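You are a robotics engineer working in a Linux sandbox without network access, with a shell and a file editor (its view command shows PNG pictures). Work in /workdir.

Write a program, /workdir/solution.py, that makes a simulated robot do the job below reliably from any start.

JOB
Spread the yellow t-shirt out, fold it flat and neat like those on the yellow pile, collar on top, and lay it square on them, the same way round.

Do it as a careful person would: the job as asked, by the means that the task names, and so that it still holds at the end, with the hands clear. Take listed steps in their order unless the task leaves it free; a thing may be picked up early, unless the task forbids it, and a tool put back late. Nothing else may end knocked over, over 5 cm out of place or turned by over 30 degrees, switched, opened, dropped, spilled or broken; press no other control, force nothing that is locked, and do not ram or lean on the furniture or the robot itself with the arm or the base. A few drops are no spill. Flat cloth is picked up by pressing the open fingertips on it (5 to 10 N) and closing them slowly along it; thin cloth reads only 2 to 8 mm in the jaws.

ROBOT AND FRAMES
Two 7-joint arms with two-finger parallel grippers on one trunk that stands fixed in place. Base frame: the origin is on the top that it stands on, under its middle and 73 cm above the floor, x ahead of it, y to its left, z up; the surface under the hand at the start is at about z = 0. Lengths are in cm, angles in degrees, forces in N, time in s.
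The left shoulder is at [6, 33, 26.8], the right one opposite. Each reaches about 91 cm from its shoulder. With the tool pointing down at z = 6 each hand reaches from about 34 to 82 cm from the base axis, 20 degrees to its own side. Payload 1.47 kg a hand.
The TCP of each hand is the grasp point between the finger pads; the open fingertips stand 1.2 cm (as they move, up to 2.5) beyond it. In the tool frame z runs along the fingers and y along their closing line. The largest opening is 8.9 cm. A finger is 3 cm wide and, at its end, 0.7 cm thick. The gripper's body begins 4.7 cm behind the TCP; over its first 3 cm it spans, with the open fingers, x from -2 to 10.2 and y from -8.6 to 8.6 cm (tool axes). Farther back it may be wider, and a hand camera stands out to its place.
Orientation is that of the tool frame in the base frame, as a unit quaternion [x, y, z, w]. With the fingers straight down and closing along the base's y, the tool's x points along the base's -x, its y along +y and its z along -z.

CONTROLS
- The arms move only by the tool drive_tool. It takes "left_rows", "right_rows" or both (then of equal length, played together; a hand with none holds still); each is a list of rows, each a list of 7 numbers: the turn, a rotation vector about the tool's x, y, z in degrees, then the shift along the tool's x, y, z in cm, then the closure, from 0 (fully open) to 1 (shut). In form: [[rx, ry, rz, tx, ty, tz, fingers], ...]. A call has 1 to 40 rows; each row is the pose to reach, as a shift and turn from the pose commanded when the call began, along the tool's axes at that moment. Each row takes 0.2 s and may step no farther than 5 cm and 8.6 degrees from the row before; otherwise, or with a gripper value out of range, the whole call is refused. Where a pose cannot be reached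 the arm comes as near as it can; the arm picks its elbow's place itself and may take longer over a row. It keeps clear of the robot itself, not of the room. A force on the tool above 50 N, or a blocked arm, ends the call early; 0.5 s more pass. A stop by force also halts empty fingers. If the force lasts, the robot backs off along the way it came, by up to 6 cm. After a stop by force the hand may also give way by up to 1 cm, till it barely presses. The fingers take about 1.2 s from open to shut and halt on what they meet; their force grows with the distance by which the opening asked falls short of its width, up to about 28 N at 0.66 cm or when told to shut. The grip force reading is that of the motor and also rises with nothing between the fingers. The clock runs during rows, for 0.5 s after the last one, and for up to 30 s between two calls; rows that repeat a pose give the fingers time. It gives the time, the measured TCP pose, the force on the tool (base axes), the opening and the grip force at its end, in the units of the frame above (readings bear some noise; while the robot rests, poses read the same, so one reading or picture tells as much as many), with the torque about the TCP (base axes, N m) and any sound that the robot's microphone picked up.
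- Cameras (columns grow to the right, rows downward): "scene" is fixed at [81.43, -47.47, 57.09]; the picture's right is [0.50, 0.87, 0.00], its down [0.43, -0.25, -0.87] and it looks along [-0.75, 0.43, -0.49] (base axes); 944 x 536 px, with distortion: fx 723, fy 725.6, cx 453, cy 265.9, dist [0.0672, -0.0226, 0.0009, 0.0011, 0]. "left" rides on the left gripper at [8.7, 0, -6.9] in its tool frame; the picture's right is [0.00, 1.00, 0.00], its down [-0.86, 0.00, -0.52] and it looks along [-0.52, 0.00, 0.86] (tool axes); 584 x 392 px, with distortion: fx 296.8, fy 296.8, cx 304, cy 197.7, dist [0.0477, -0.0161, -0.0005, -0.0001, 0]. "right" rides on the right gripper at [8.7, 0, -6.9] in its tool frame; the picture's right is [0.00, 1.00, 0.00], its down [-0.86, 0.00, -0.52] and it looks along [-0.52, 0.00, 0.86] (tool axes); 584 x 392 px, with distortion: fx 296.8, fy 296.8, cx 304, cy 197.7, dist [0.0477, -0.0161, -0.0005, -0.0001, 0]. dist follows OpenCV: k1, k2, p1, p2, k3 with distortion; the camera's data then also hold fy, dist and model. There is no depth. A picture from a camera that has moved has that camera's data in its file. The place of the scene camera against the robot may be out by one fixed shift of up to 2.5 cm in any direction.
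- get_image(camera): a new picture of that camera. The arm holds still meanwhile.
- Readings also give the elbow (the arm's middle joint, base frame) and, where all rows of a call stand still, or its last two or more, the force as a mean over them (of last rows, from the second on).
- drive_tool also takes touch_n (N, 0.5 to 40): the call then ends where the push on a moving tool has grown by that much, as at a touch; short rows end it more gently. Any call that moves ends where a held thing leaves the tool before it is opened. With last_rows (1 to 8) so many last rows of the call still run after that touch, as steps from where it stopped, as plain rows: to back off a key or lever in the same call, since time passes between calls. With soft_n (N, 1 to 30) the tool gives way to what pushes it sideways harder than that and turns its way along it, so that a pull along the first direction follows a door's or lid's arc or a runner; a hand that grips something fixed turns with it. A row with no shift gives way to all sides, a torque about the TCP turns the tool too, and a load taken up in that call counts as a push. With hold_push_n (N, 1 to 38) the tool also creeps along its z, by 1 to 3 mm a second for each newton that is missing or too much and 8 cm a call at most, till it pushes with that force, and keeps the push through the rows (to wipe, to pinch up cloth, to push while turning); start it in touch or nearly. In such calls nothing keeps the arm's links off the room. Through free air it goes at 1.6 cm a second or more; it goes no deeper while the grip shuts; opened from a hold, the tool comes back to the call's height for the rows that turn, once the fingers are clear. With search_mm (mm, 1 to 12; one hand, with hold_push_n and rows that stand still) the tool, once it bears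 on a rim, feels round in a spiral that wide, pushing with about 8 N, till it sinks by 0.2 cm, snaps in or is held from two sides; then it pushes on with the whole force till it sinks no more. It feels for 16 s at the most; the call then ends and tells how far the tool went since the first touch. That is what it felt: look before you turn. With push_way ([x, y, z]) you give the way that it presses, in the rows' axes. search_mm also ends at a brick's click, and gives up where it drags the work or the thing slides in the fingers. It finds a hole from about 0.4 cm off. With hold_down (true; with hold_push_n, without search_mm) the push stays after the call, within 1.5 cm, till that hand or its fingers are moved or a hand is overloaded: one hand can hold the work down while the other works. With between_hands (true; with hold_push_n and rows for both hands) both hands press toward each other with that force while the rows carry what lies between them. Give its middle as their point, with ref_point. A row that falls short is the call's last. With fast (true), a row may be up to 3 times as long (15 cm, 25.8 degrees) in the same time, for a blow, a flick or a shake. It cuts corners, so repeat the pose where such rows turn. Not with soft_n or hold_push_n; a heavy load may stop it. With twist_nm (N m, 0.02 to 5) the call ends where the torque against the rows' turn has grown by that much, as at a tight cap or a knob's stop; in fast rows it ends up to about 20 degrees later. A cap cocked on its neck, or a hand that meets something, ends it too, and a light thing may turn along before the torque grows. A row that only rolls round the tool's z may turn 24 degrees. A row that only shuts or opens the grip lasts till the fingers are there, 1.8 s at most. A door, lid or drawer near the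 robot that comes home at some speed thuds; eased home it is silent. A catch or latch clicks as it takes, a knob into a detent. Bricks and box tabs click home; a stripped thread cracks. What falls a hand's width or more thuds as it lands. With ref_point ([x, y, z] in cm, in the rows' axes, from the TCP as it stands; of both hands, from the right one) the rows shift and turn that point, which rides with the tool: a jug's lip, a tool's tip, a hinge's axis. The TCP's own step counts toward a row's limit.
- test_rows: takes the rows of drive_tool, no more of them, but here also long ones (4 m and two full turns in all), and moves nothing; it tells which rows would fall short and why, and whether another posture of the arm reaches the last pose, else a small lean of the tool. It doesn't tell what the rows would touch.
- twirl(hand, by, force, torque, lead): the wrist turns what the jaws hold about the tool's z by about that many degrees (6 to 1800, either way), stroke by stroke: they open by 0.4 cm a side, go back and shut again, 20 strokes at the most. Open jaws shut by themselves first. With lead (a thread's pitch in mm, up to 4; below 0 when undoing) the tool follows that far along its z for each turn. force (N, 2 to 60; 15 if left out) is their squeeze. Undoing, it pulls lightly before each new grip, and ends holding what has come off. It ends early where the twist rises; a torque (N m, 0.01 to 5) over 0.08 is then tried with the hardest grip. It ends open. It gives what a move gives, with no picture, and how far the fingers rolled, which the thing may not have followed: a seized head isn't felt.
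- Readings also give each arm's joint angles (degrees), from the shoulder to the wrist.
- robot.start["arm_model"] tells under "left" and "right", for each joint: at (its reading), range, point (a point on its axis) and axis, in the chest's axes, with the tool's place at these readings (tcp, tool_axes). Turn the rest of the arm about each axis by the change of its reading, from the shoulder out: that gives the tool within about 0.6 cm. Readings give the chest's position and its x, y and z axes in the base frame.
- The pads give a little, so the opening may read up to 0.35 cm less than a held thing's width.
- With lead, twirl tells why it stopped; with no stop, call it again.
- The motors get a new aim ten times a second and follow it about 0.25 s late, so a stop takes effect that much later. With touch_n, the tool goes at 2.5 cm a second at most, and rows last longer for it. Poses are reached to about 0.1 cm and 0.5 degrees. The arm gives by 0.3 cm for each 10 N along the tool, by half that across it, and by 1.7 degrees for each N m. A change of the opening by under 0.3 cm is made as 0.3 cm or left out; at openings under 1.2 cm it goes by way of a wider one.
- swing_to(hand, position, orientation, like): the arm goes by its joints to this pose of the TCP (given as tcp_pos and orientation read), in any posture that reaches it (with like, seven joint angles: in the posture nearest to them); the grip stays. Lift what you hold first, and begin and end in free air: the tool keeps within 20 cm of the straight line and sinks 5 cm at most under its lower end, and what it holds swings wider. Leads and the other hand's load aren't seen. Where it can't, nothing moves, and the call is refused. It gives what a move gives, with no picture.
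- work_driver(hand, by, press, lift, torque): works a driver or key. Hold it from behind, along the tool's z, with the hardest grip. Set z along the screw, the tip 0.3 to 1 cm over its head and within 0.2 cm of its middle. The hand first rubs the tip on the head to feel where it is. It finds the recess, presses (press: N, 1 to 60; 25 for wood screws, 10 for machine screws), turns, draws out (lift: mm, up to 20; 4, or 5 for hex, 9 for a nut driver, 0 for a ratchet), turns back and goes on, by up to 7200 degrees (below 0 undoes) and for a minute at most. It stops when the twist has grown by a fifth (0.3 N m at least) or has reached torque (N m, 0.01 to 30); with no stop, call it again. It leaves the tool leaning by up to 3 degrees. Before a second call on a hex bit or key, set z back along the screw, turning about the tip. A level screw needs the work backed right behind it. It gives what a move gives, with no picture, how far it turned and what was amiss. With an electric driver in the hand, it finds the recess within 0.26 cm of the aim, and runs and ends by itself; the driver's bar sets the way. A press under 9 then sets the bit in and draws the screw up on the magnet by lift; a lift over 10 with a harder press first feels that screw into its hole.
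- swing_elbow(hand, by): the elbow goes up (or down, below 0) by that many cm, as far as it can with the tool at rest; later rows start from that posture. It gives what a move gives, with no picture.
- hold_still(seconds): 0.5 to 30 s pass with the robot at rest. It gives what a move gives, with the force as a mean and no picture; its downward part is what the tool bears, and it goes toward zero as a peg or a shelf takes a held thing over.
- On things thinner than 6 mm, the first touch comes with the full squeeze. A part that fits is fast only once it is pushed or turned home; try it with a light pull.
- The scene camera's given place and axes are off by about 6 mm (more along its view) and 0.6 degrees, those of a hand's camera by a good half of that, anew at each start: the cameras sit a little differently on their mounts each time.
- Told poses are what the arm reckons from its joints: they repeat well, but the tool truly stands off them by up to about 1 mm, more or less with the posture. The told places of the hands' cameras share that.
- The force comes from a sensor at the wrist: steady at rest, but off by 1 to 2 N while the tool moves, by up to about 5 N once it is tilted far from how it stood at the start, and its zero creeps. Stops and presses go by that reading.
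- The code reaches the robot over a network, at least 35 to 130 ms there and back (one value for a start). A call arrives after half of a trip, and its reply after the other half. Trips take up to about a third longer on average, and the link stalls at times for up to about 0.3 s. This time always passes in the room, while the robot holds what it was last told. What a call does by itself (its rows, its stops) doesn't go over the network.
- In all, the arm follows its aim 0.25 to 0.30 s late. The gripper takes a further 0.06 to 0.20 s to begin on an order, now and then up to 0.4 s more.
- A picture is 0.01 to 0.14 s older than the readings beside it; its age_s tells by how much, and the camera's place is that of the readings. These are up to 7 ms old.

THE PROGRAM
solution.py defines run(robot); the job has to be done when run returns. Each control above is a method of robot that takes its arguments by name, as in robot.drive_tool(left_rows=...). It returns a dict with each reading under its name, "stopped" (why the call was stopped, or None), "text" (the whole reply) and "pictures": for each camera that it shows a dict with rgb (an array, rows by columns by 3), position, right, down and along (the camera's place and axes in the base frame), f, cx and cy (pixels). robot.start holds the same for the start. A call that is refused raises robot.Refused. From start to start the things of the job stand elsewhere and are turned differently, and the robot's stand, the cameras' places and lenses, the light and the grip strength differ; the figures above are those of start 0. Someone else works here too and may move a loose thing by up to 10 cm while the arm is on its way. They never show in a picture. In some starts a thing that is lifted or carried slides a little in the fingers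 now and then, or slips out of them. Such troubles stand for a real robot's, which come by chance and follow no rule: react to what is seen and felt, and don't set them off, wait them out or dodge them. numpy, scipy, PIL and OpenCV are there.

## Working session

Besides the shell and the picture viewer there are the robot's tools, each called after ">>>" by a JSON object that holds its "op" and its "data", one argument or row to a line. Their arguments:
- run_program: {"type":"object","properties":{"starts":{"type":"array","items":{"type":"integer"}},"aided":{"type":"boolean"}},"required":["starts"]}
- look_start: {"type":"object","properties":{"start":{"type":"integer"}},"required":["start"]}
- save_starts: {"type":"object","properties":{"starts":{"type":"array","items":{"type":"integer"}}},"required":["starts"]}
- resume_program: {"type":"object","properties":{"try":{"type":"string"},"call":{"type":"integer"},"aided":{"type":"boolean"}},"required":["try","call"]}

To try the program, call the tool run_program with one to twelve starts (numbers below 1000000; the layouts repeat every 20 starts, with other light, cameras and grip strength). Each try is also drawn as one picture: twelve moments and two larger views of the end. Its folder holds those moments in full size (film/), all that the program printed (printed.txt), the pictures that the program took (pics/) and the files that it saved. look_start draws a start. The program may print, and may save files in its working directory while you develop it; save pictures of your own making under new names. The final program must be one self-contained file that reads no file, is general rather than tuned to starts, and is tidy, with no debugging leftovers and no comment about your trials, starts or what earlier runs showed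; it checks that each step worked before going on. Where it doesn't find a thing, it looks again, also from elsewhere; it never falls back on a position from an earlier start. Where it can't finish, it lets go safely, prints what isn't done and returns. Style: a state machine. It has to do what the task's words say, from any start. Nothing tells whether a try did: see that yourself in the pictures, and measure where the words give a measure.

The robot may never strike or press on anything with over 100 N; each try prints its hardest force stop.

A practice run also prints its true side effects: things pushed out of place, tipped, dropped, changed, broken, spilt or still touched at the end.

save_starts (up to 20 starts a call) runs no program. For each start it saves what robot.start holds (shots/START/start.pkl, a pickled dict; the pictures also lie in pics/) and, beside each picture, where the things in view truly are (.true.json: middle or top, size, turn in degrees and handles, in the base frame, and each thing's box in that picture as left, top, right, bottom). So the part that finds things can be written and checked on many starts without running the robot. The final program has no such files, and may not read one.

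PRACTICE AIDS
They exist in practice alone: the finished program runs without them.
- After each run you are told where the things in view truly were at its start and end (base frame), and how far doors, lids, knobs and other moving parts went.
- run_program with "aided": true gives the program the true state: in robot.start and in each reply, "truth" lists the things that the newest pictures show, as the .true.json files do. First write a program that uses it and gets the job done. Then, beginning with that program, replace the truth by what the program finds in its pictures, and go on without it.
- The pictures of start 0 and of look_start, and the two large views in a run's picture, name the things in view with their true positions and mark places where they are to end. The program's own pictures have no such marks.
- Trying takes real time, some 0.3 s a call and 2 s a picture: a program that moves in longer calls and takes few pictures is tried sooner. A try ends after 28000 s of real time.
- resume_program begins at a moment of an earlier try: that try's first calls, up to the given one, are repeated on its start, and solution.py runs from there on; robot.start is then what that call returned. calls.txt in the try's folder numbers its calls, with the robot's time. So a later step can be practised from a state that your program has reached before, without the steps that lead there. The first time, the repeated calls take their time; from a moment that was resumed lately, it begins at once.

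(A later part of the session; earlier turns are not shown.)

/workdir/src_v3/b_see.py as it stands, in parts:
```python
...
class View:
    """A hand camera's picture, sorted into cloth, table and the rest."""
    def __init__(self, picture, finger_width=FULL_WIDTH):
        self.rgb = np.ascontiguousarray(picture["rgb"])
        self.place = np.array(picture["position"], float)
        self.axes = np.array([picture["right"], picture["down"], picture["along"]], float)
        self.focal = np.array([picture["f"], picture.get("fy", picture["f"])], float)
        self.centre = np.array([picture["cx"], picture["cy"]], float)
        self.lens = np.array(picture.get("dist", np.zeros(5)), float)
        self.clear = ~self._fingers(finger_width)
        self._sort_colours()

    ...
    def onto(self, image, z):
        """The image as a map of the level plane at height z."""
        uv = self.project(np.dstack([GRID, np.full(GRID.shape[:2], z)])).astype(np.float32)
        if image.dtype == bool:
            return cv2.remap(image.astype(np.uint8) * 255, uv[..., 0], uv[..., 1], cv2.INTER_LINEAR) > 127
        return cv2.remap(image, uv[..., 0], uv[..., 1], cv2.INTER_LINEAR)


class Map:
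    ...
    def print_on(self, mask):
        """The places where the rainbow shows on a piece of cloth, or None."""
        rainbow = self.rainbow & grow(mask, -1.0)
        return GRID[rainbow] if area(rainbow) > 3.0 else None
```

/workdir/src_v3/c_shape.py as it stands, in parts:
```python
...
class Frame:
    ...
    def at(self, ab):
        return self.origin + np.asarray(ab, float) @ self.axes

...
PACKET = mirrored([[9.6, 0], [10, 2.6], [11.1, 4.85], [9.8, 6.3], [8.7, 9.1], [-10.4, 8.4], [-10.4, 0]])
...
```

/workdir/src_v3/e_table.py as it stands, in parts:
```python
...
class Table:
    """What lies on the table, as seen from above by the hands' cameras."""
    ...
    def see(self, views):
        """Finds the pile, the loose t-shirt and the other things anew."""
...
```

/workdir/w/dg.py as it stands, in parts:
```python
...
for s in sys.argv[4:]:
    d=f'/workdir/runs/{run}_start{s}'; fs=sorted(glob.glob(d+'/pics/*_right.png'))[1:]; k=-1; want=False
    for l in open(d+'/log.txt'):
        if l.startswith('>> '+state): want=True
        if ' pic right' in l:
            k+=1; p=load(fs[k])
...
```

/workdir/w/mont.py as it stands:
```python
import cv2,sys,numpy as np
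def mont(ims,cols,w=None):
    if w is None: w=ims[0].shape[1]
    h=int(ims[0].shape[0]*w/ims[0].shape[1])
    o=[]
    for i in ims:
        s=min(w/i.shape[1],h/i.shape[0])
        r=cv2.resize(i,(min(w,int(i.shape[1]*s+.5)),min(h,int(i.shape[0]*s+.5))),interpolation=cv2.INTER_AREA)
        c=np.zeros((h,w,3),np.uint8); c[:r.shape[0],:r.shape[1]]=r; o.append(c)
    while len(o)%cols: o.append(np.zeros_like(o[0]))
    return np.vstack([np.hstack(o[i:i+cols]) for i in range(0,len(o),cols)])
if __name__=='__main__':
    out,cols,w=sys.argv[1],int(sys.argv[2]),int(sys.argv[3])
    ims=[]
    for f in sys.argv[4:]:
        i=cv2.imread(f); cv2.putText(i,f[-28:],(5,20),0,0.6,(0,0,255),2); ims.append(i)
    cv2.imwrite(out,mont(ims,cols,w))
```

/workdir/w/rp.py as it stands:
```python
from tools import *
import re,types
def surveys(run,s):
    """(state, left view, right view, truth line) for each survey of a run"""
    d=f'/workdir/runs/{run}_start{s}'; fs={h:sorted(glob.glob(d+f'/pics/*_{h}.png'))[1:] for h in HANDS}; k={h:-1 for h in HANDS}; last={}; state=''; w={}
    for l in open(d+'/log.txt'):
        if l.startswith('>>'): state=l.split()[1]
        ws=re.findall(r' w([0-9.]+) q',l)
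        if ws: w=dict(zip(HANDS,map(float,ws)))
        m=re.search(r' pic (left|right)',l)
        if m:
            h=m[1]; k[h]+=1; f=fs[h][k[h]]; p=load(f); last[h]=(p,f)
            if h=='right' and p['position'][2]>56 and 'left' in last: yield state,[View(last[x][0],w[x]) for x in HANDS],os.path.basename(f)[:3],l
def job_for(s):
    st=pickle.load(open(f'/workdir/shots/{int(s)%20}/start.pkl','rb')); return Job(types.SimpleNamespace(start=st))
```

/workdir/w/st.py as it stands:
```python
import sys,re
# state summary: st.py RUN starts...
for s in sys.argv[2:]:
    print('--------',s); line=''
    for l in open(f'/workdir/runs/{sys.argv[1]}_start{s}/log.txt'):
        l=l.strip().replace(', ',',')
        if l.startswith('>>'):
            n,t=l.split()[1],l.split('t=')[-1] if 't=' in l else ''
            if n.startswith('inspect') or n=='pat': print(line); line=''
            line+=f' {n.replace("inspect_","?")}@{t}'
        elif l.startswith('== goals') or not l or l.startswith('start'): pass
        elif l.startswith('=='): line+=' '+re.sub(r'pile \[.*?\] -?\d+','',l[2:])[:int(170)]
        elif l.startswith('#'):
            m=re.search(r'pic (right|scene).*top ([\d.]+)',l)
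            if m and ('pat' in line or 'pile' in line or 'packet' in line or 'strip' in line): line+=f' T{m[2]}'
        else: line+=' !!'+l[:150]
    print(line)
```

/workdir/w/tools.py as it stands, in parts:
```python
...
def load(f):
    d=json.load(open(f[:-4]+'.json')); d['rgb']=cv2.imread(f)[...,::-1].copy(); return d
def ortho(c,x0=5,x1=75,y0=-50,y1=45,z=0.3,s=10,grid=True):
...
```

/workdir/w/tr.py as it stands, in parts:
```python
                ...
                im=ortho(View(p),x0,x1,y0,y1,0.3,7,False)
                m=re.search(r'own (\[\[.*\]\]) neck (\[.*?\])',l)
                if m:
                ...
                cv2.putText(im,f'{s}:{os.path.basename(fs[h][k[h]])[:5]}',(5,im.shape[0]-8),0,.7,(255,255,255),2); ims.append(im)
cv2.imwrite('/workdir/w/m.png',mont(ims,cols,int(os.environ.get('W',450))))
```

```bash
cd /workdir && python3 w/st.py 023 17 4 1 8 12 15
```

```text
-------- 17

 ?spread@0  area 0.21  !!tips [([41.0,-10.0],0.27),([23.0,-14.0],0.36),([34.0,-27.0],0.36),([43.0,-23.0],0.39),([24.0,-20.0],0.42),([35.0,-5.0],0.42)] draw_out@4 trail_out@22 trail_out@46 lay_diagonal@67
 ?spread@84  area 0.69  !!tips [([61.0,23.0],0.23),([63.0,-29.0],0.26),([62.0,14.0],0.31),([42.0,-19.0],0.36),([42.0,14.0],0.36),([33.0,-17.0],0.36)] take_tips@90 lay_out@111
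 ?spread@126  area 0.8  !!fit [ 38.1 -12.5] 175 share 0.45 up False flaw [1.7,1.6] foldable False take_edge@128 lay_out@157
 ?spread@174  area 0.7  !!tips [([59.0,4.0],0.3),([30.0,-32.0],0.31),([17.0,-6.0],0.31),([59.0,-19.0],0.32),([38.0,7.0],0.39),([45.0,5.0],0.41)] take_tips@176 lay_out@198
 ?spread@213  area 0.46  !!tips [([32.0,-32.0],0.27),([17.0,-2.0],0.27),([56.0,-14.0],0.32),([48.0,0.0],0.32),([38.0,5.0],0.37),([33.0,6.0],0.46)] take_tips@218 draw_out@218 trail_out@246 lay_diagonal@263
 ?spread@281  area 0.57  !!tips [([64.0,-31.0],0.31),([59.0,22.0],0.31),([38.0,5.0],0.33),([43.0,-17.0],0.36),([45.0,8.0],0.36),([50.0,-25.0],0.37)] take_tips@284 lay_out@307
 ?spread@323  area 0.82  !!fit [ 40.7 -12. ] -137 share 0.43 up False flaw [1.5,1.8] foldable False take_edge@325 lay_out@349
 ?spread@365  area 0.91  !!fit [ 39.4 -14.9] 95 share 0.6 up True flaw [2.0,1.4] foldable True take_edge@370 lay_out@390
 ?spread@406  area 0.99  !!fit [ 42.8 -10. ] 101 share 0.84 up False flaw [0.3,0.4] foldable True fold_sides@409
 ?strip@446 T3.3  fit [43.1 -9.7] 103 share 0.75 excess [1.4375,0.125,0.0,0.0] lack [1.625,0.0,0.0] w [17.8 18.1 17.2 15.6]  turn_strip@449
 ?strip@467 T3.4  fit [40.9 -6.5] 169 share 0.9 excess [0.0,0.0,0.0,0.0] lack [3.0,0.0,0.0] w [18.3 18.3 19.1 18.6]  fold_in_half@474
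 ?packet@498 T5.5  fit [53.9 -8.9] -17 share 0.78 excess [0.0,0.0,0.0,0.0] lack [0.0,0.0,0.0] w [18.9 18.8 17.9]  stack@503
 ?pile@536 T9.7  fit [29.4 25.2] -16 share 0.67 excess [21.0,10.0625,3.5625,0.0625] lack [0.0,0.0,0.0] w [19.9 18.6 18.6] 
 pat@ T9.7 T9.7 T9.6 T9.3 T8.2 T7.8 T7.8 T7.7 T7.5 T7.5 T7.5 T7.5 !!Not done: the t-shirt does not lie square on the pile.
-------- 4

 ?spread@0  area 0.22  !!tips [([35.0,-6.0],0.26),([28.0,-24.0],0.35),([17.0,-10.0],0.37),([37.0,-20.0],0.39),([18.0,-18.0],0.39),([23.0,-2.0],0.42)] draw_out@5 trail_out@23 trail_out@48 lay_diagonal@68
 ?spread@84  area 0.7  !!tips [([52.0,12.0],0.26),([51.0,-39.0],0.32),([55.0,4.0],0.33),([39.0,6.0],0.35),([24.0,-22.0],0.35),([31.0,0.0],0.37)] take_tips@90 lay_out@108
 ?spread@123  area 0.77  !!fit [ 35.2 -11.6] -173 share 0.45 up False flaw [0.4,2.3] foldable False take_edge@128 !!Setback: a move was cut short: stopped in row 3 (left hand): the force on the tool passed its limit at 50 N (the readings are from after the stop); th recover@146
 ?spread@147  area 0.78  !!fit [ 35.2 -11.6] -173 share 0.46 up False flaw [0.4,2.1] foldable False take_edge@154 lay_out@177
 ?spread@194  area 0.78  !!fit [ 34.9 -15.7] 117 share 0.47 up True flaw [2.0,1.8] foldable True take_edge@198 lay_out@218
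 ?spread@234  area 0.97  !!fit [ 38.6 -12.5] 104 share 0.89 up False flaw [0.3,1.0] foldable True fold_sides@236
 ?strip@272 T3.0  fit [ 37.9 -13.1] 104 share 0.92 excess [0.1875,0.0,0.0,0.0] lack [0.0,0.0,0.0] w [17.4 17.6 18.  17.5]  turn_strip@274
 ?strip@292 T2.9  fit [38.4 -5.1] 180 share 0.94 excess [0.25,0.0,0.0,0.0] lack [0.0,0.0,0.0] w [17.4 17.7 18.1 17.7]  fold_in_half@301
 ?packet@326 T3.6  fit [51.2 -5.3] 1 share 0.89 excess [0.0,0.0,0.0,0.0] lack [0.0,0.0,0.0] w [18.2 18.2 17.7]  stack@331
 ?pile@362 T7.6  fit [20.8 19.1] 3 share 0.67 excess [43.8125,28.6875,16.375,9.5625] lack [0.0,0.0,0.0] w [22.5 21.9 18.3] 
 pat@ T7.6 T7.6 !!pat trouble a move was cut short: out of reach !!Not done: the t-shirt does not lie square on the pile.
-------- 1

 ?spread@0  area 0.2  !!tips [([40.0,-6.0],0.26),([23.0,-10.0],0.29),([34.0,-22.0],0.34),([33.0,0.0],0.36),([28.0,-1.0],0.36),([43.0,-17.0],0.38)] draw_out@5 trail_out@23 trail_out@49 lay_diagonal@70
 ?spread@87  area 0.64  !!tips [([62.0,-28.0],0.21),([61.0,22.0],0.29),([40.0,-18.0],0.35),([35.0,5.0],0.36),([60.0,15.0],0.38),([31.0,-17.0],0.38)] take_tips@92 lay_out@112
 ?spread@127  area 0.75  !!fit [ 35.7 -12.5] -179 share 0.36 up False flaw [1.7,1.9] foldable False take_edge@129 !!Setback: a move was cut short: out of reach recover@150
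 ?spread@152  area 0.75  !!fit [ 34.6 -12.1] -173 share 0.35 up False flaw [1.5,1.9] foldable False take_edge@160 lay_out@185
 ?spread@202  area 0.68  !!tips [([29.0,-34.0],0.28),([58.0,4.0],0.31),([15.0,-8.0],0.32),([54.0,-23.0],0.33),([54.0,0.0],0.41),([26.0,1.0],0.42)] take_tips@207 lay_out@228
 ?spread@244  area 0.74  !!fit [ 42.3 -13.6] 106 share 0.4 up True flaw [2.4,3.4] foldable True take_edge@247 lay_out@270
 ?spread@285  area 0.9  !!fit [ 41.3 -15.2] 98 share 0.51 up False flaw [1.4,2.1] foldable True take_edge@289 lay_out@310
 ?spread@326  area 0.92  !!fit [ 40.9 -14.5] 95 share 0.59 up False flaw [1.4,1.3] foldable True fold_sides@330
 ?strip@370 T3.1  fit [ 44.4 -13.2] 90 share 0.92 excess [0.0,0.0,0.0,0.0] lack [0.75,0.0,0.0] w [17.6 18.1 18.9 17.9]  turn_strip@372
 ?strip@392 T3.1  fit [39.8 -5.6] 173 share 0.87 excess [0.0,0.0,0.0,0.0] lack [2.125,0.0,0.0] w [18.3 18.1 19.5 18.6]  fold_in_half@400
 ?packet@426 T4.5  fit [56.  -7.7] -2 share 0.62 excess [15.75,4.125,0.0,0.0] lack [0.125,0.0,0.0] w [19.6 19.1 19.1]  stack@431 !!Setback: a move was cut short: stopped in row 2 (right hand): the force on the tool passed its limit at 56 N (the readings are from after the stop); t recover@451
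 ?spread@452  area 0.29  !!tips [([67.0,-45.0],0.05),([67.0,-33.0],0.05),([67.0,-38.0],0.06),([67.0,3.0],0.08),([67.0,-20.0],0.1),([67.0,-28.0],0.13)] draw_out@457 trail_out@471 trail_out@495 lay_diagonal@513
 ?spread@529  area 0.54  !!tips [([56.0,-28.0],0.21),([60.0,22.0],0.33),([36.0,-11.0],0.36),([48.0,18.0],0.39),([60.0,-25.0],0.42),([40.0,8.0],0.43)] take_tips@532 lay_out@551
 ?spread@566  area 0.8  !!fit [38.7 -5.4] -172 share 0.48 up True flaw [0.2,2.3] foldable False take_edge@572 lay_out@591
 ?spread@607  area 0.92  !!fit [35.5 -8.3] 110 share 0.67 up False flaw [0.9,0.4] foldable True take_edge@610 lay_out@631
 ?spread@648  area 0.99  !!fit [42.2 -9.1] 101 share 0.91 up False flaw [0.3,0.2] foldable True fold_sides@654 give_up@690 !!Not done: the t-shirt is not folded.
-------- 8

 ?spread@0  area 0.21  !!tips [([42.0,-12.0],0.27),([44.0,-24.0],0.37),([34.0,-29.0],0.38),([24.0,-15.0],0.39),([24.0,-22.0],0.41),([32.0,-6.0],0.42)] draw_out@5 trail_out@25 trail_out@52 lay_diagonal@74
 ?spread@91  area 0.75  !!fit [55.2 -9.3] 139 share 0.6 up False flaw [0.3,5.4] foldable False take_edge@95 lay_out@116
 ?spread@130  area 0.95  !!fit [ 41.6 -16.2] 99 share 0.79 up False flaw [0.1,1.0] foldable True take_edge@132 lay_out@150
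 ?spread@165  area 0.96  !!fit [ 41.2 -15.8] 100 share 0.82 up False flaw [0.1,0.9] foldable True fold_sides@168
 ?strip@204 T2.8  fit [ 40.9 -16.2] 100 share 0.82 excess [0.0,0.0,0.0,0.0] lack [2.4375,0.0,0.0] w [17.5 17.7 17.9 15.4]  turn_strip@208
 ?strip@227 T2.4  fit [ 43.9 -10.9] 169 share 0.86 excess [0.0,0.0,0.0,0.0] lack [4.625,0.0,0.0] w [17.8 17.8 19.1 18.3]  fold_in_half@234
 ?packet@258 T5.4  fit [ 57.  -13.3] -19 share 0.75 excess [1.1875,0.3125,0.0,0.0] lack [0.125,0.0,0.0] w [18.5 19.  18.5]  stack@263 !!Setback: a move was cut short: out of reach recover@274
 ?spread@275  area 0.26  !!tips [([50.0,-2.0],0.32),([45.0,-18.0],0.32),([65.0,-25.0],0.33),([68.0,-8.0],0.34),([67.0,-14.0],0.48)] draw_out@280 trail_out@294 trail_out@320 lay_diagonal@342
 ?spread@359  area 0.45  !!tips [([64.0,-32.0],0.27),([40.0,-7.0],0.3),([62.0,17.0],0.31),([51.0,-23.0],0.36),([53.0,6.0],0.44),([65.0,4.0],0.47)] take_tips@362 lay_out@386
 ?spread@402  area 0.62  !!tips [([16.0,-10.0],0.23),([28.0,-38.0],0.25),([62.0,-3.0],0.29),([54.0,-30.0],0.3),([59.0,-8.0],0.46),([20.0,-16.0],0.48)] take_tips@406 lay_out@433
 ?spread@448  area 0.65  !!tips [([15.0,-10.0],0.23),([30.0,-38.0],0.27),([57.0,-34.0],0.3),([62.0,-6.0],0.33),([20.0,-16.0],0.42),([56.0,-21.0],0.47)] take_tips@453 draw_out@453 trail_out@477 lay_diagonal@498
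 ?spread@515  area 0.69  !!tips [([66.0,-36.0],0.24),([65.0,18.0],0.29),([35.0,-22.0],0.34),([45.0,9.0],0.36),([45.0,-23.0],0.36),([66.0,9.0],0.37)] take_tips@517 lay_out@539
 ?spread@553  area 0.8  !!fit [ 35.8 -19.1] 176 share 0.45 up True flaw [1.6,1.6] foldable False take_edge@556 !!Setback: a move was cut short: stopped in row 3 (left hand): the force on the tool passed its limit at 50 N (the readings are from after the stop); th recover@572
 ?spread@572  area 0.8  !!fit [ 35.8 -19.2] 176 share 0.45 up True flaw [1.6,1.6] foldable False take_edge@576 lay_out@596
 ?spread@613  area 0.99  !!fit [ 40.5 -17.5] 97 share 0.94 up False flaw [0.2,0.3] foldable True fold_sides@616
 ?strip@654 T2.5  fit [ 40.9 -18.3] 94 share 0.94 excess [0.125,0.0,0.0,0.0] lack [0.0,0.0,0.0] w [17.9 17.9 18.5 18.4]  turn_strip@658
 ?strip@676 T2.6  fit [41.9 -9.6] 172 share 0.95 excess [0.0,0.0,0.0,0.0] lack [0.0,0.0,0.0] w [18.3 18.  18.9 18.8]  give_up@683 !!Not done: the t-shirt is not folded.
-------- 12

 ?spread@0  area 0.21  !!tips [([40.0,-6.0],0.28),([30.0,-22.0],0.33),([22.0,-8.0],0.36),([40.0,-18.0],0.38),([22.0,-14.0],0.4),([34.0,0.0],0.42)] draw_out@5 trail_out@25 trail_out@50 lay_diagonal@72 !!Setback: the left hand holds no cloth recover@79 trail_out@99 lay_diagonal@118
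 ?spread@136  area 0.68  !!tips [([62.0,23.0],0.27),([33.0,-16.0],0.32),([42.0,-18.0],0.34),([64.0,-28.0],0.36),([44.0,14.0],0.37),([63.0,13.0],0.38)] take_tips@141 lay_out@159
 ?spread@174  area 0.77  !!fit [ 37.4 -11.2] 173 share 0.31 up False flaw [2.0,1.5] foldable False take_edge@176 lay_out@204
 ?spread@220  area 0.68  !!tips [([18.0,-4.0],0.28),([62.0,4.0],0.31),([56.0,-20.0],0.31),([29.0,-28.0],0.32),([42.0,8.0],0.36),([28.0,6.0],0.45)] take_tips@223 lay_out@242
 ?spread@258  area 0.49  !!tips [([17.0,1.0],0.28),([56.0,-17.0],0.3),([32.0,-30.0],0.31),([35.0,8.0],0.37),([21.0,4.0],0.39),([31.0,-25.0],0.44)] take_tips@260 draw_out@260 trail_out@280 lay_diagonal@300
 ?spread@316  area 0.5  !!tips [([63.0,18.0],0.29),([67.0,-25.0],0.32),([51.0,-23.0],0.33),([59.0,-29.0],0.33),([39.0,-2.0],0.35),([53.0,15.0],0.36)] take_tips@318 lay_out@342
 ?spread@356  area 0.44  !!tips [([30.0,-30.0],0.24),([18.0,1.0],0.3),([48.0,-2.0],0.32),([55.0,-16.0],0.33),([27.0,6.0],0.36),([38.0,6.0],0.42)] take_tips@361 lay_out@380
 ?spread@396  area 0.75  !!fit [ 44.6 -10.6] 104 share 0.35 up True flaw [2.5,3.2] foldable True take_edge@399 lay_out@418
 ?spread@435  area 0.7  !!tips [([61.0,-24.0],0.31),([65.0,-6.0],0.32),([48.0,3.0],0.35),([23.0,-14.0],0.36),([19.0,-6.0],0.36),([38.0,3.0],0.39)] take_tips@437 draw_out@437 trail_out@464 lay_diagonal@488
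 ?spread@505  area 0.65  !!tips [([63.0,-28.0],0.27),([65.0,18.0],0.33),([33.0,-14.0],0.34),([45.0,16.0],0.37),([38.0,8.0],0.38),([42.0,-16.0],0.4)] take_tips@508 lay_out@528
 ?spread@544  area 0.77  !!fit [43.4 -5.5] 27 share 0.38 up False flaw [2.3,1.1] foldable False take_edge@550 lay_out@573
 ?spread@588  area 0.8  !!fit [40.9 -5.4] 175 share 0.49 up False flaw [0.1,2.6] foldable False take_edge@591 lay_out@616
 ?spread@631  area 0.96  !!fit [42.7 -8.4] 98 share 0.81 up False flaw [0.3,0.7] foldable True fold_sides@632
 ?strip@673 T3.3  fit [42.6 -8.6] 98 share 0.91 excess [0.0,0.0,0.0,0.0] lack [0.0,0.0,0.0] w [17.9 17.8 17.6 17. ]  turn_strip@674 give_up@693 !!Not done: the t-shirt is not folded.
-------- 15

 ?spread@0  area 0.21  !!tips [([40.0,-4.0],0.27),([32.0,-21.0],0.34),([22.0,-6.0],0.37),([40.0,-18.0],0.38),([22.0,-13.0],0.39),([35.0,2.0],0.4)] draw_out@5 trail_out@26 trail_out@55 lay_diagonal@74
 ?spread@92  area 0.67  !!tips [([65.0,23.0],0.28),([63.0,32.0],0.29),([66.0,-18.0],0.29),([36.0,-9.0],0.31),([38.0,14.0],0.35),([46.0,-9.0],0.38)] take_tips@96 lay_out@119
 ?spread@133  area 0.82  !!fit [40.3  3.2] 179 share 0.48 up False flaw [0.3,2.8] foldable False take_edge@137 lay_out@162
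 ?spread@176  area 0.97  !!fit [44.  -2.1] 93 share 0.66 up False flaw [0.2,0.9] foldable True fold_sides@178
 ?strip@217 T3.1 !!Setback: the sides are not folded evenly  fit [44.6 -2. ] 95 share 0.72 excess [0.0,0.0,0.0,0.0] lack [15.25,2.5,0.375] w [18.2 18.  17.  13.6]  draw_out@219 trail_out@232 T9.3 trail_out@258 lay_diagonal@275
 ?spread@293  area 0.52  !!tips [([64.0,22.0],0.23),([64.0,-29.0],0.27),([40.0,3.0],0.34),([51.0,-20.0],0.37),([53.0,-27.0],0.39),([64.0,-14.0],0.46)] take_tips@296 lay_out@320
 ?spread@334  area 0.92  !!fit [42.4 -0.2] -56 share 0.59 up True flaw [0.9,0.6] foldable False take_edge@338 take_tips@338 lay_out@371
 ?spread@386  area 0.77  !!fit [37. -1.] -133 share 0.43 up False flaw [1.0,2.3] foldable False take_edge@387 lay_out@408
 ?spread@423  area 0.75  !!fit [38.8  4. ] 25 share 0.41 up True flaw [2.5,0.5] foldable False take_edge@425 lay_out@446
 ?spread@461  area 0.99  !!fit [43.3 -2.3] 96 share 0.83 up False flaw [0.1,1.4] foldable True take_edge@466 lay_out@482
 ?spread@497  area 1.01  !!fit [43.4 -1.5] 94 share 0.8 up False flaw [0.1,1.4] foldable True fold_sides@499
 ?strip@535 T5.3 !!Setback: the sides are not folded evenly  fit [44.  -2.2] 98 share 0.74 excess [0.0,0.0,0.0,0.0] lack [17.125,1.75,0.125] w [18.1 17.8 15.6 13.8]  draw_out@538 trail_out@553 T8.9 lay_diagonal@575
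 ?spread@593  area 0.5  !!tips [([64.0,-23.0],0.25),([61.0,27.0],0.32),([40.0,-8.0],0.33),([54.0,20.0],0.4),([65.0,13.0],0.43),([43.0,2.0],0.46)] take_tips@596 lay_out@619
 ?spread@635  area 0.72  !!fit [36.6  3.6] 110 share 0.4 up False flaw [1.9,1.9] foldable True take_edge@639 lay_out@659
 ?spread@676  area 0.82  !!fit [35.9  2.9] 108 share 0.43 up False flaw [1.8,1.5] foldable True take_edge@678 give_up@700 !!Not done: the t-shirt is not spread out.
```

```bash
cd /workdir/w && cat > pe.py <<'E'
from tools import *
# end state on the pile: top view of the last survey (pile outline of the first look in red) + crop of the last scene picture
run=sys.argv[1]; ims=[]
for s in sys.argv[2:]:
    d=f'/workdir/runs/{run}_start{s}'
    fs=[f for f in sorted(glob.glob(d+'/pics/*_left.png')) if load(f)["position"][2]>56]
    T=Table([(6,33),(6,-33),(0,0)]); T.see([View(load(fs[0])),View(load(fs[0].replace(os.path.basename(fs[0])[:3]+'_','%03d_'%(int(os.path.basename(fs[0])[:3])+1)).replace('left','right')))])
    c=T.pile.origin
    im=ortho(View(load(fs[-1])),c[0]-18,c[0]+18,c[1]-18,c[1]+18,5.5,12,False)
    P=T.pile.at(PACKET); pts=np.c_[(c[1]+18-P[:,1])*12,(c[0]+18-P[:,0])*12].astype(np.int32); cv2.polylines(im,[pts],True,(0,0,255),1)
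    cv2.putText(im,s,(5,20),0,.7,(0,0,255),2); ims.append(im)
    sc=cv2.imread(sorted(glob.glob(d+'/film/*.png'))[-1]); p=load(d+'/pics/000_scene.png')
    v=np.array([p['right'],p['down'],p['along']])@(np.r_[c,4]-p['position']); u=v[:2]/v[2]*p['f']+[p['cx'],p['cy']]; u*=sc.shape[1]/p['rgb'].shape[1]
    r=int(110*sc.shape[1]/944); sc=cv2.getRectSubPix(sc,(2*r,2*r),tuple(map(float,u)))
    ims.append(cv2.resize(sc,(432,432),interpolation=cv2.INTER_CUBIC))
cv2.imwrite('/workdir/w/m.png',mont(ims,int(os.environ.get('C',4)),int(os.environ.get('W',400))))
E
python3 pe.py 023 0 3 7 9 14 11 17 4
```

```text
(no output)
```

View /workdir/w/m.png

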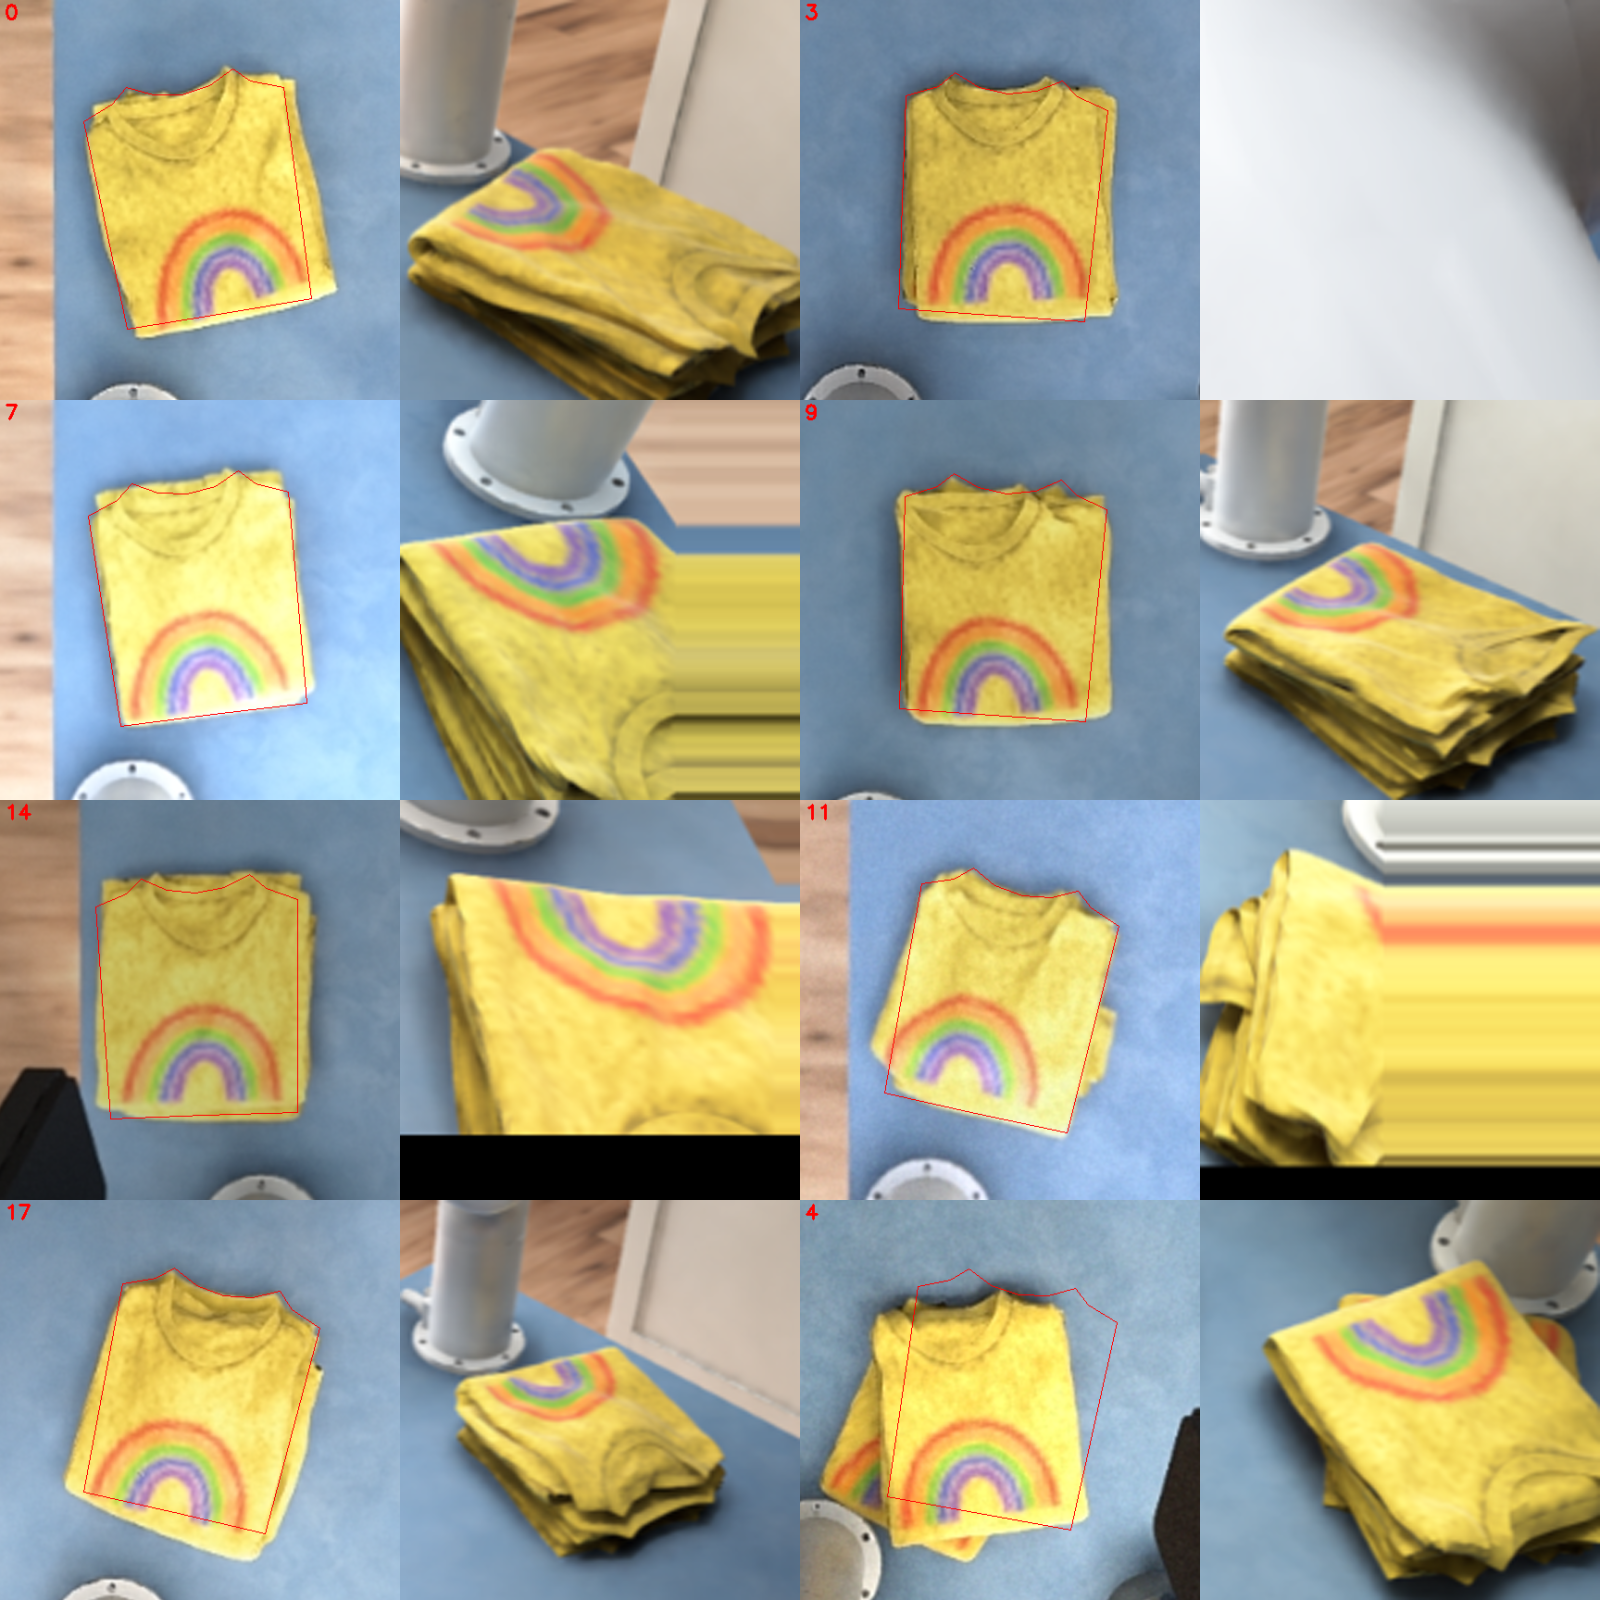

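```bash
cd /workdir/w && cat > sq.py <<'E'
from tools import *
import re
# survey pictures with true corners and the pinches that followed:  sq.py RUN COLS start[:i,j..] ...
run,cols=sys.argv[1],int(sys.argv[2]); ims=[]
x0,x1,y0,y1=[float(v) for v in os.environ.get('BOX','10,74,-44,30').split(',')]; K=8
P=lambda c:(int((y1-c[1])*K),int((x1-c[0])*K))
for a in sys.argv[3:]:
    s,_,sel=a.partition(':'); d=f'/workdir/runs/{run}_start{s}'; fs=sorted(glob.glob(d+'/pics/*_right.png'))[1:]; k=-1; mine=[]; got=set(); t=0; prev={}
    for l in open(d+'/log.txt'):
        if l.startswith('>>'):
            t=l.split('t=')[-1].strip()
            if mine and not l.startswith('>> inspect') and 'st' not in got: got.add('st'); cv2.putText(mine[-1],l.split()[1],(5,25),0,.8,(255,255,255),2)
        if ' pic right' in l:
            k+=1; p=load(fs[k])
            if p['position'][2]>56:
                im=ortho(View(p),x0,x1,y0,y1,0.3,K,False); m=re.search(r'own (\[\[.*\]\]) neck (\[.*?\])',l)
                if m:
                    for i,c in enumerate(eval(m[1])+[eval(m[2])]):
                        q=P(c); cv2.circle(im,q,4,(0,0,255),-1); cv2.putText(im,'HhSsN'[i],(q[0]+4,q[1]-4),0,.8,(0,0,160),2)
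                cv2.putText(im,f'{s}.{len(mine)} t{t}',(5,im.shape[0]-8),0,.8,(255,255,255),2); mine.append(im); got=set()
        for h,pos,w in re.findall(r'\|(.) (\[.*?\]) F.*? w([\d.]+)',l):
            if mine and float(w)<1.2 and eval(pos)[2]<4 and h not in got: got.add(h); cv2.drawMarker(mine[-1],P(eval(pos)),(0,120,0) if h=='l' else (160,0,160),cv2.MARKER_TILTED_CROSS,16,2)
    ims+=[mine[int(i)] for i in sel.split(',')] if sel else mine
cv2.imwrite('/workdir/w/m.png',mont(ims,cols,int(os.environ.get('W',400))))
E
python3 sq.py 023 4 0:1,2 3:1,2 7:1,2 9:1,2 14:1,2 11:1,2 17:1,2 4:1,2 1:1,2 8:1,2
```

```text
(no output)
```

View /workdir/w/m.png

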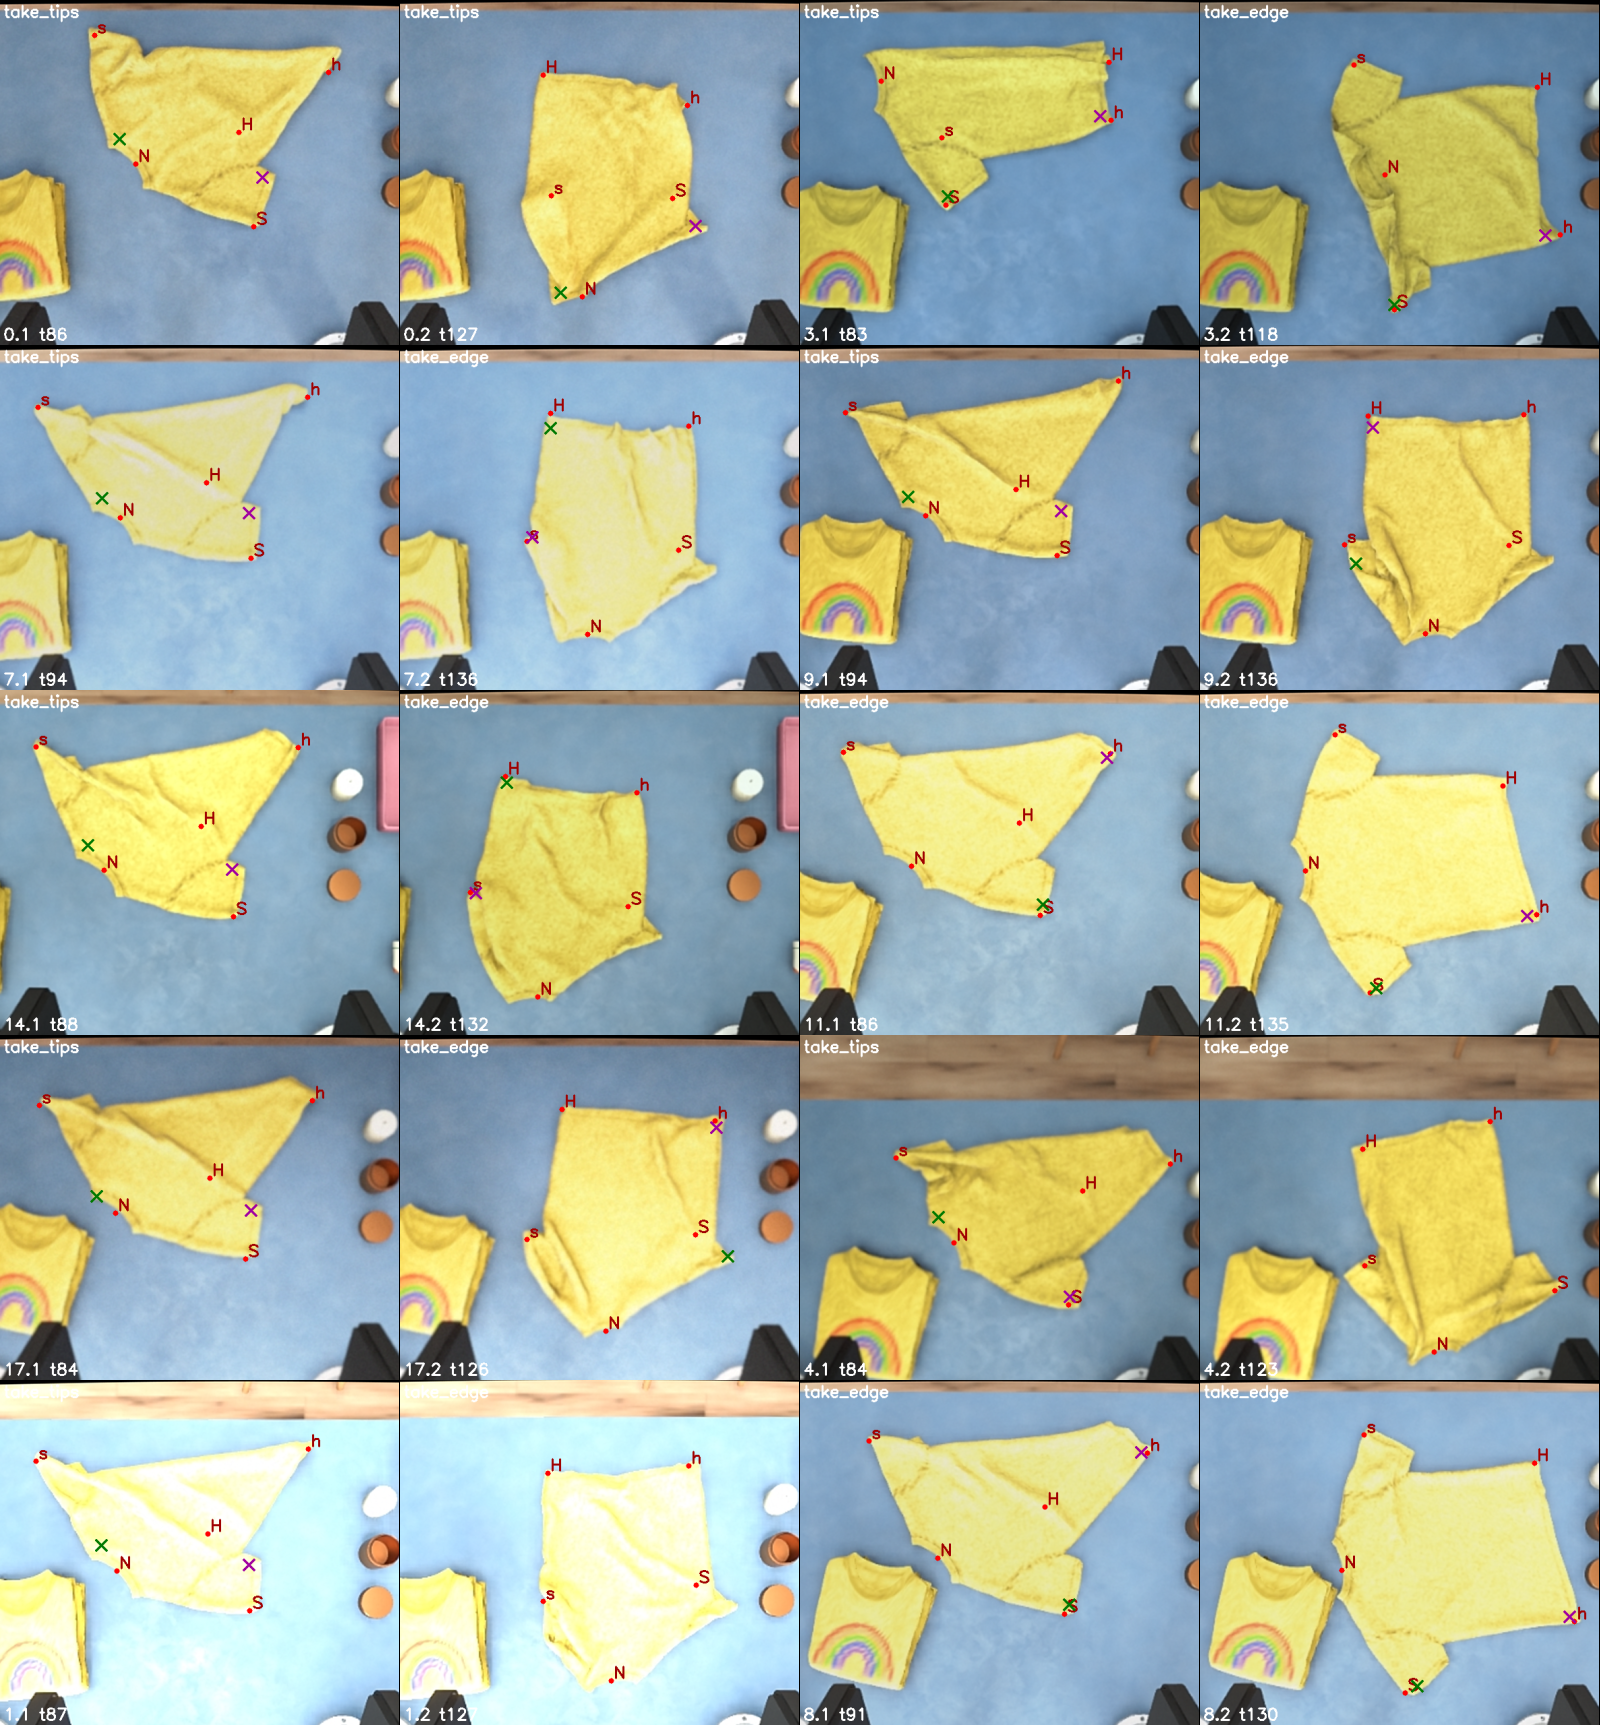

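```bash
cd /workdir/w && cat > ds.py <<'E'
from rp import *
out=[]; run=sys.argv[1]
for s in sys.argv[3:]:
    J=job_for(s); T=J.table; i=-1
    for st,v,n,l in surveys(run,s):
        i+=1
        if st!='inspect_spread': continue
        try: T.see(v)
        except Trouble: continue
        m=re.search(r'own (\[\[.*\]\]) neck (\[.*?\]) open ([\d.]+)',l)
        if T.shirt is None or not m: continue
        out.append(dict(run=run,s=s,i=i,mask=np.packbits(T.shirt),truth=np.array(eval(m[1])+[eval(m[2])]),open=float(m[3]),up=T.map.print_on(T.shirt) is not None,img=cv2.imencode('.jpg',v[1].onto(v[1].rgb,.3)[...,::-1])[1]))
pickle.dump(out,open(f'ds_{run}_{sys.argv[2]}.pkl','wb'))
E
(timeout 560 python3 ds.py 023 a 0 1 3 4 7 8 9 11 12 14 15 17 &  timeout 560 python3 ds.py 021 a 0 1 2 3 4 5 6 8 10 13 14 15; wait); ls -la ds_*
```

```text
-rw-r--r-- 1 agent agent 7669017 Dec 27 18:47 ds_021_a.pkl
-rw-r--r-- 1 agent agent 6963724 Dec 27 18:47 ds_023_a.pkl
```

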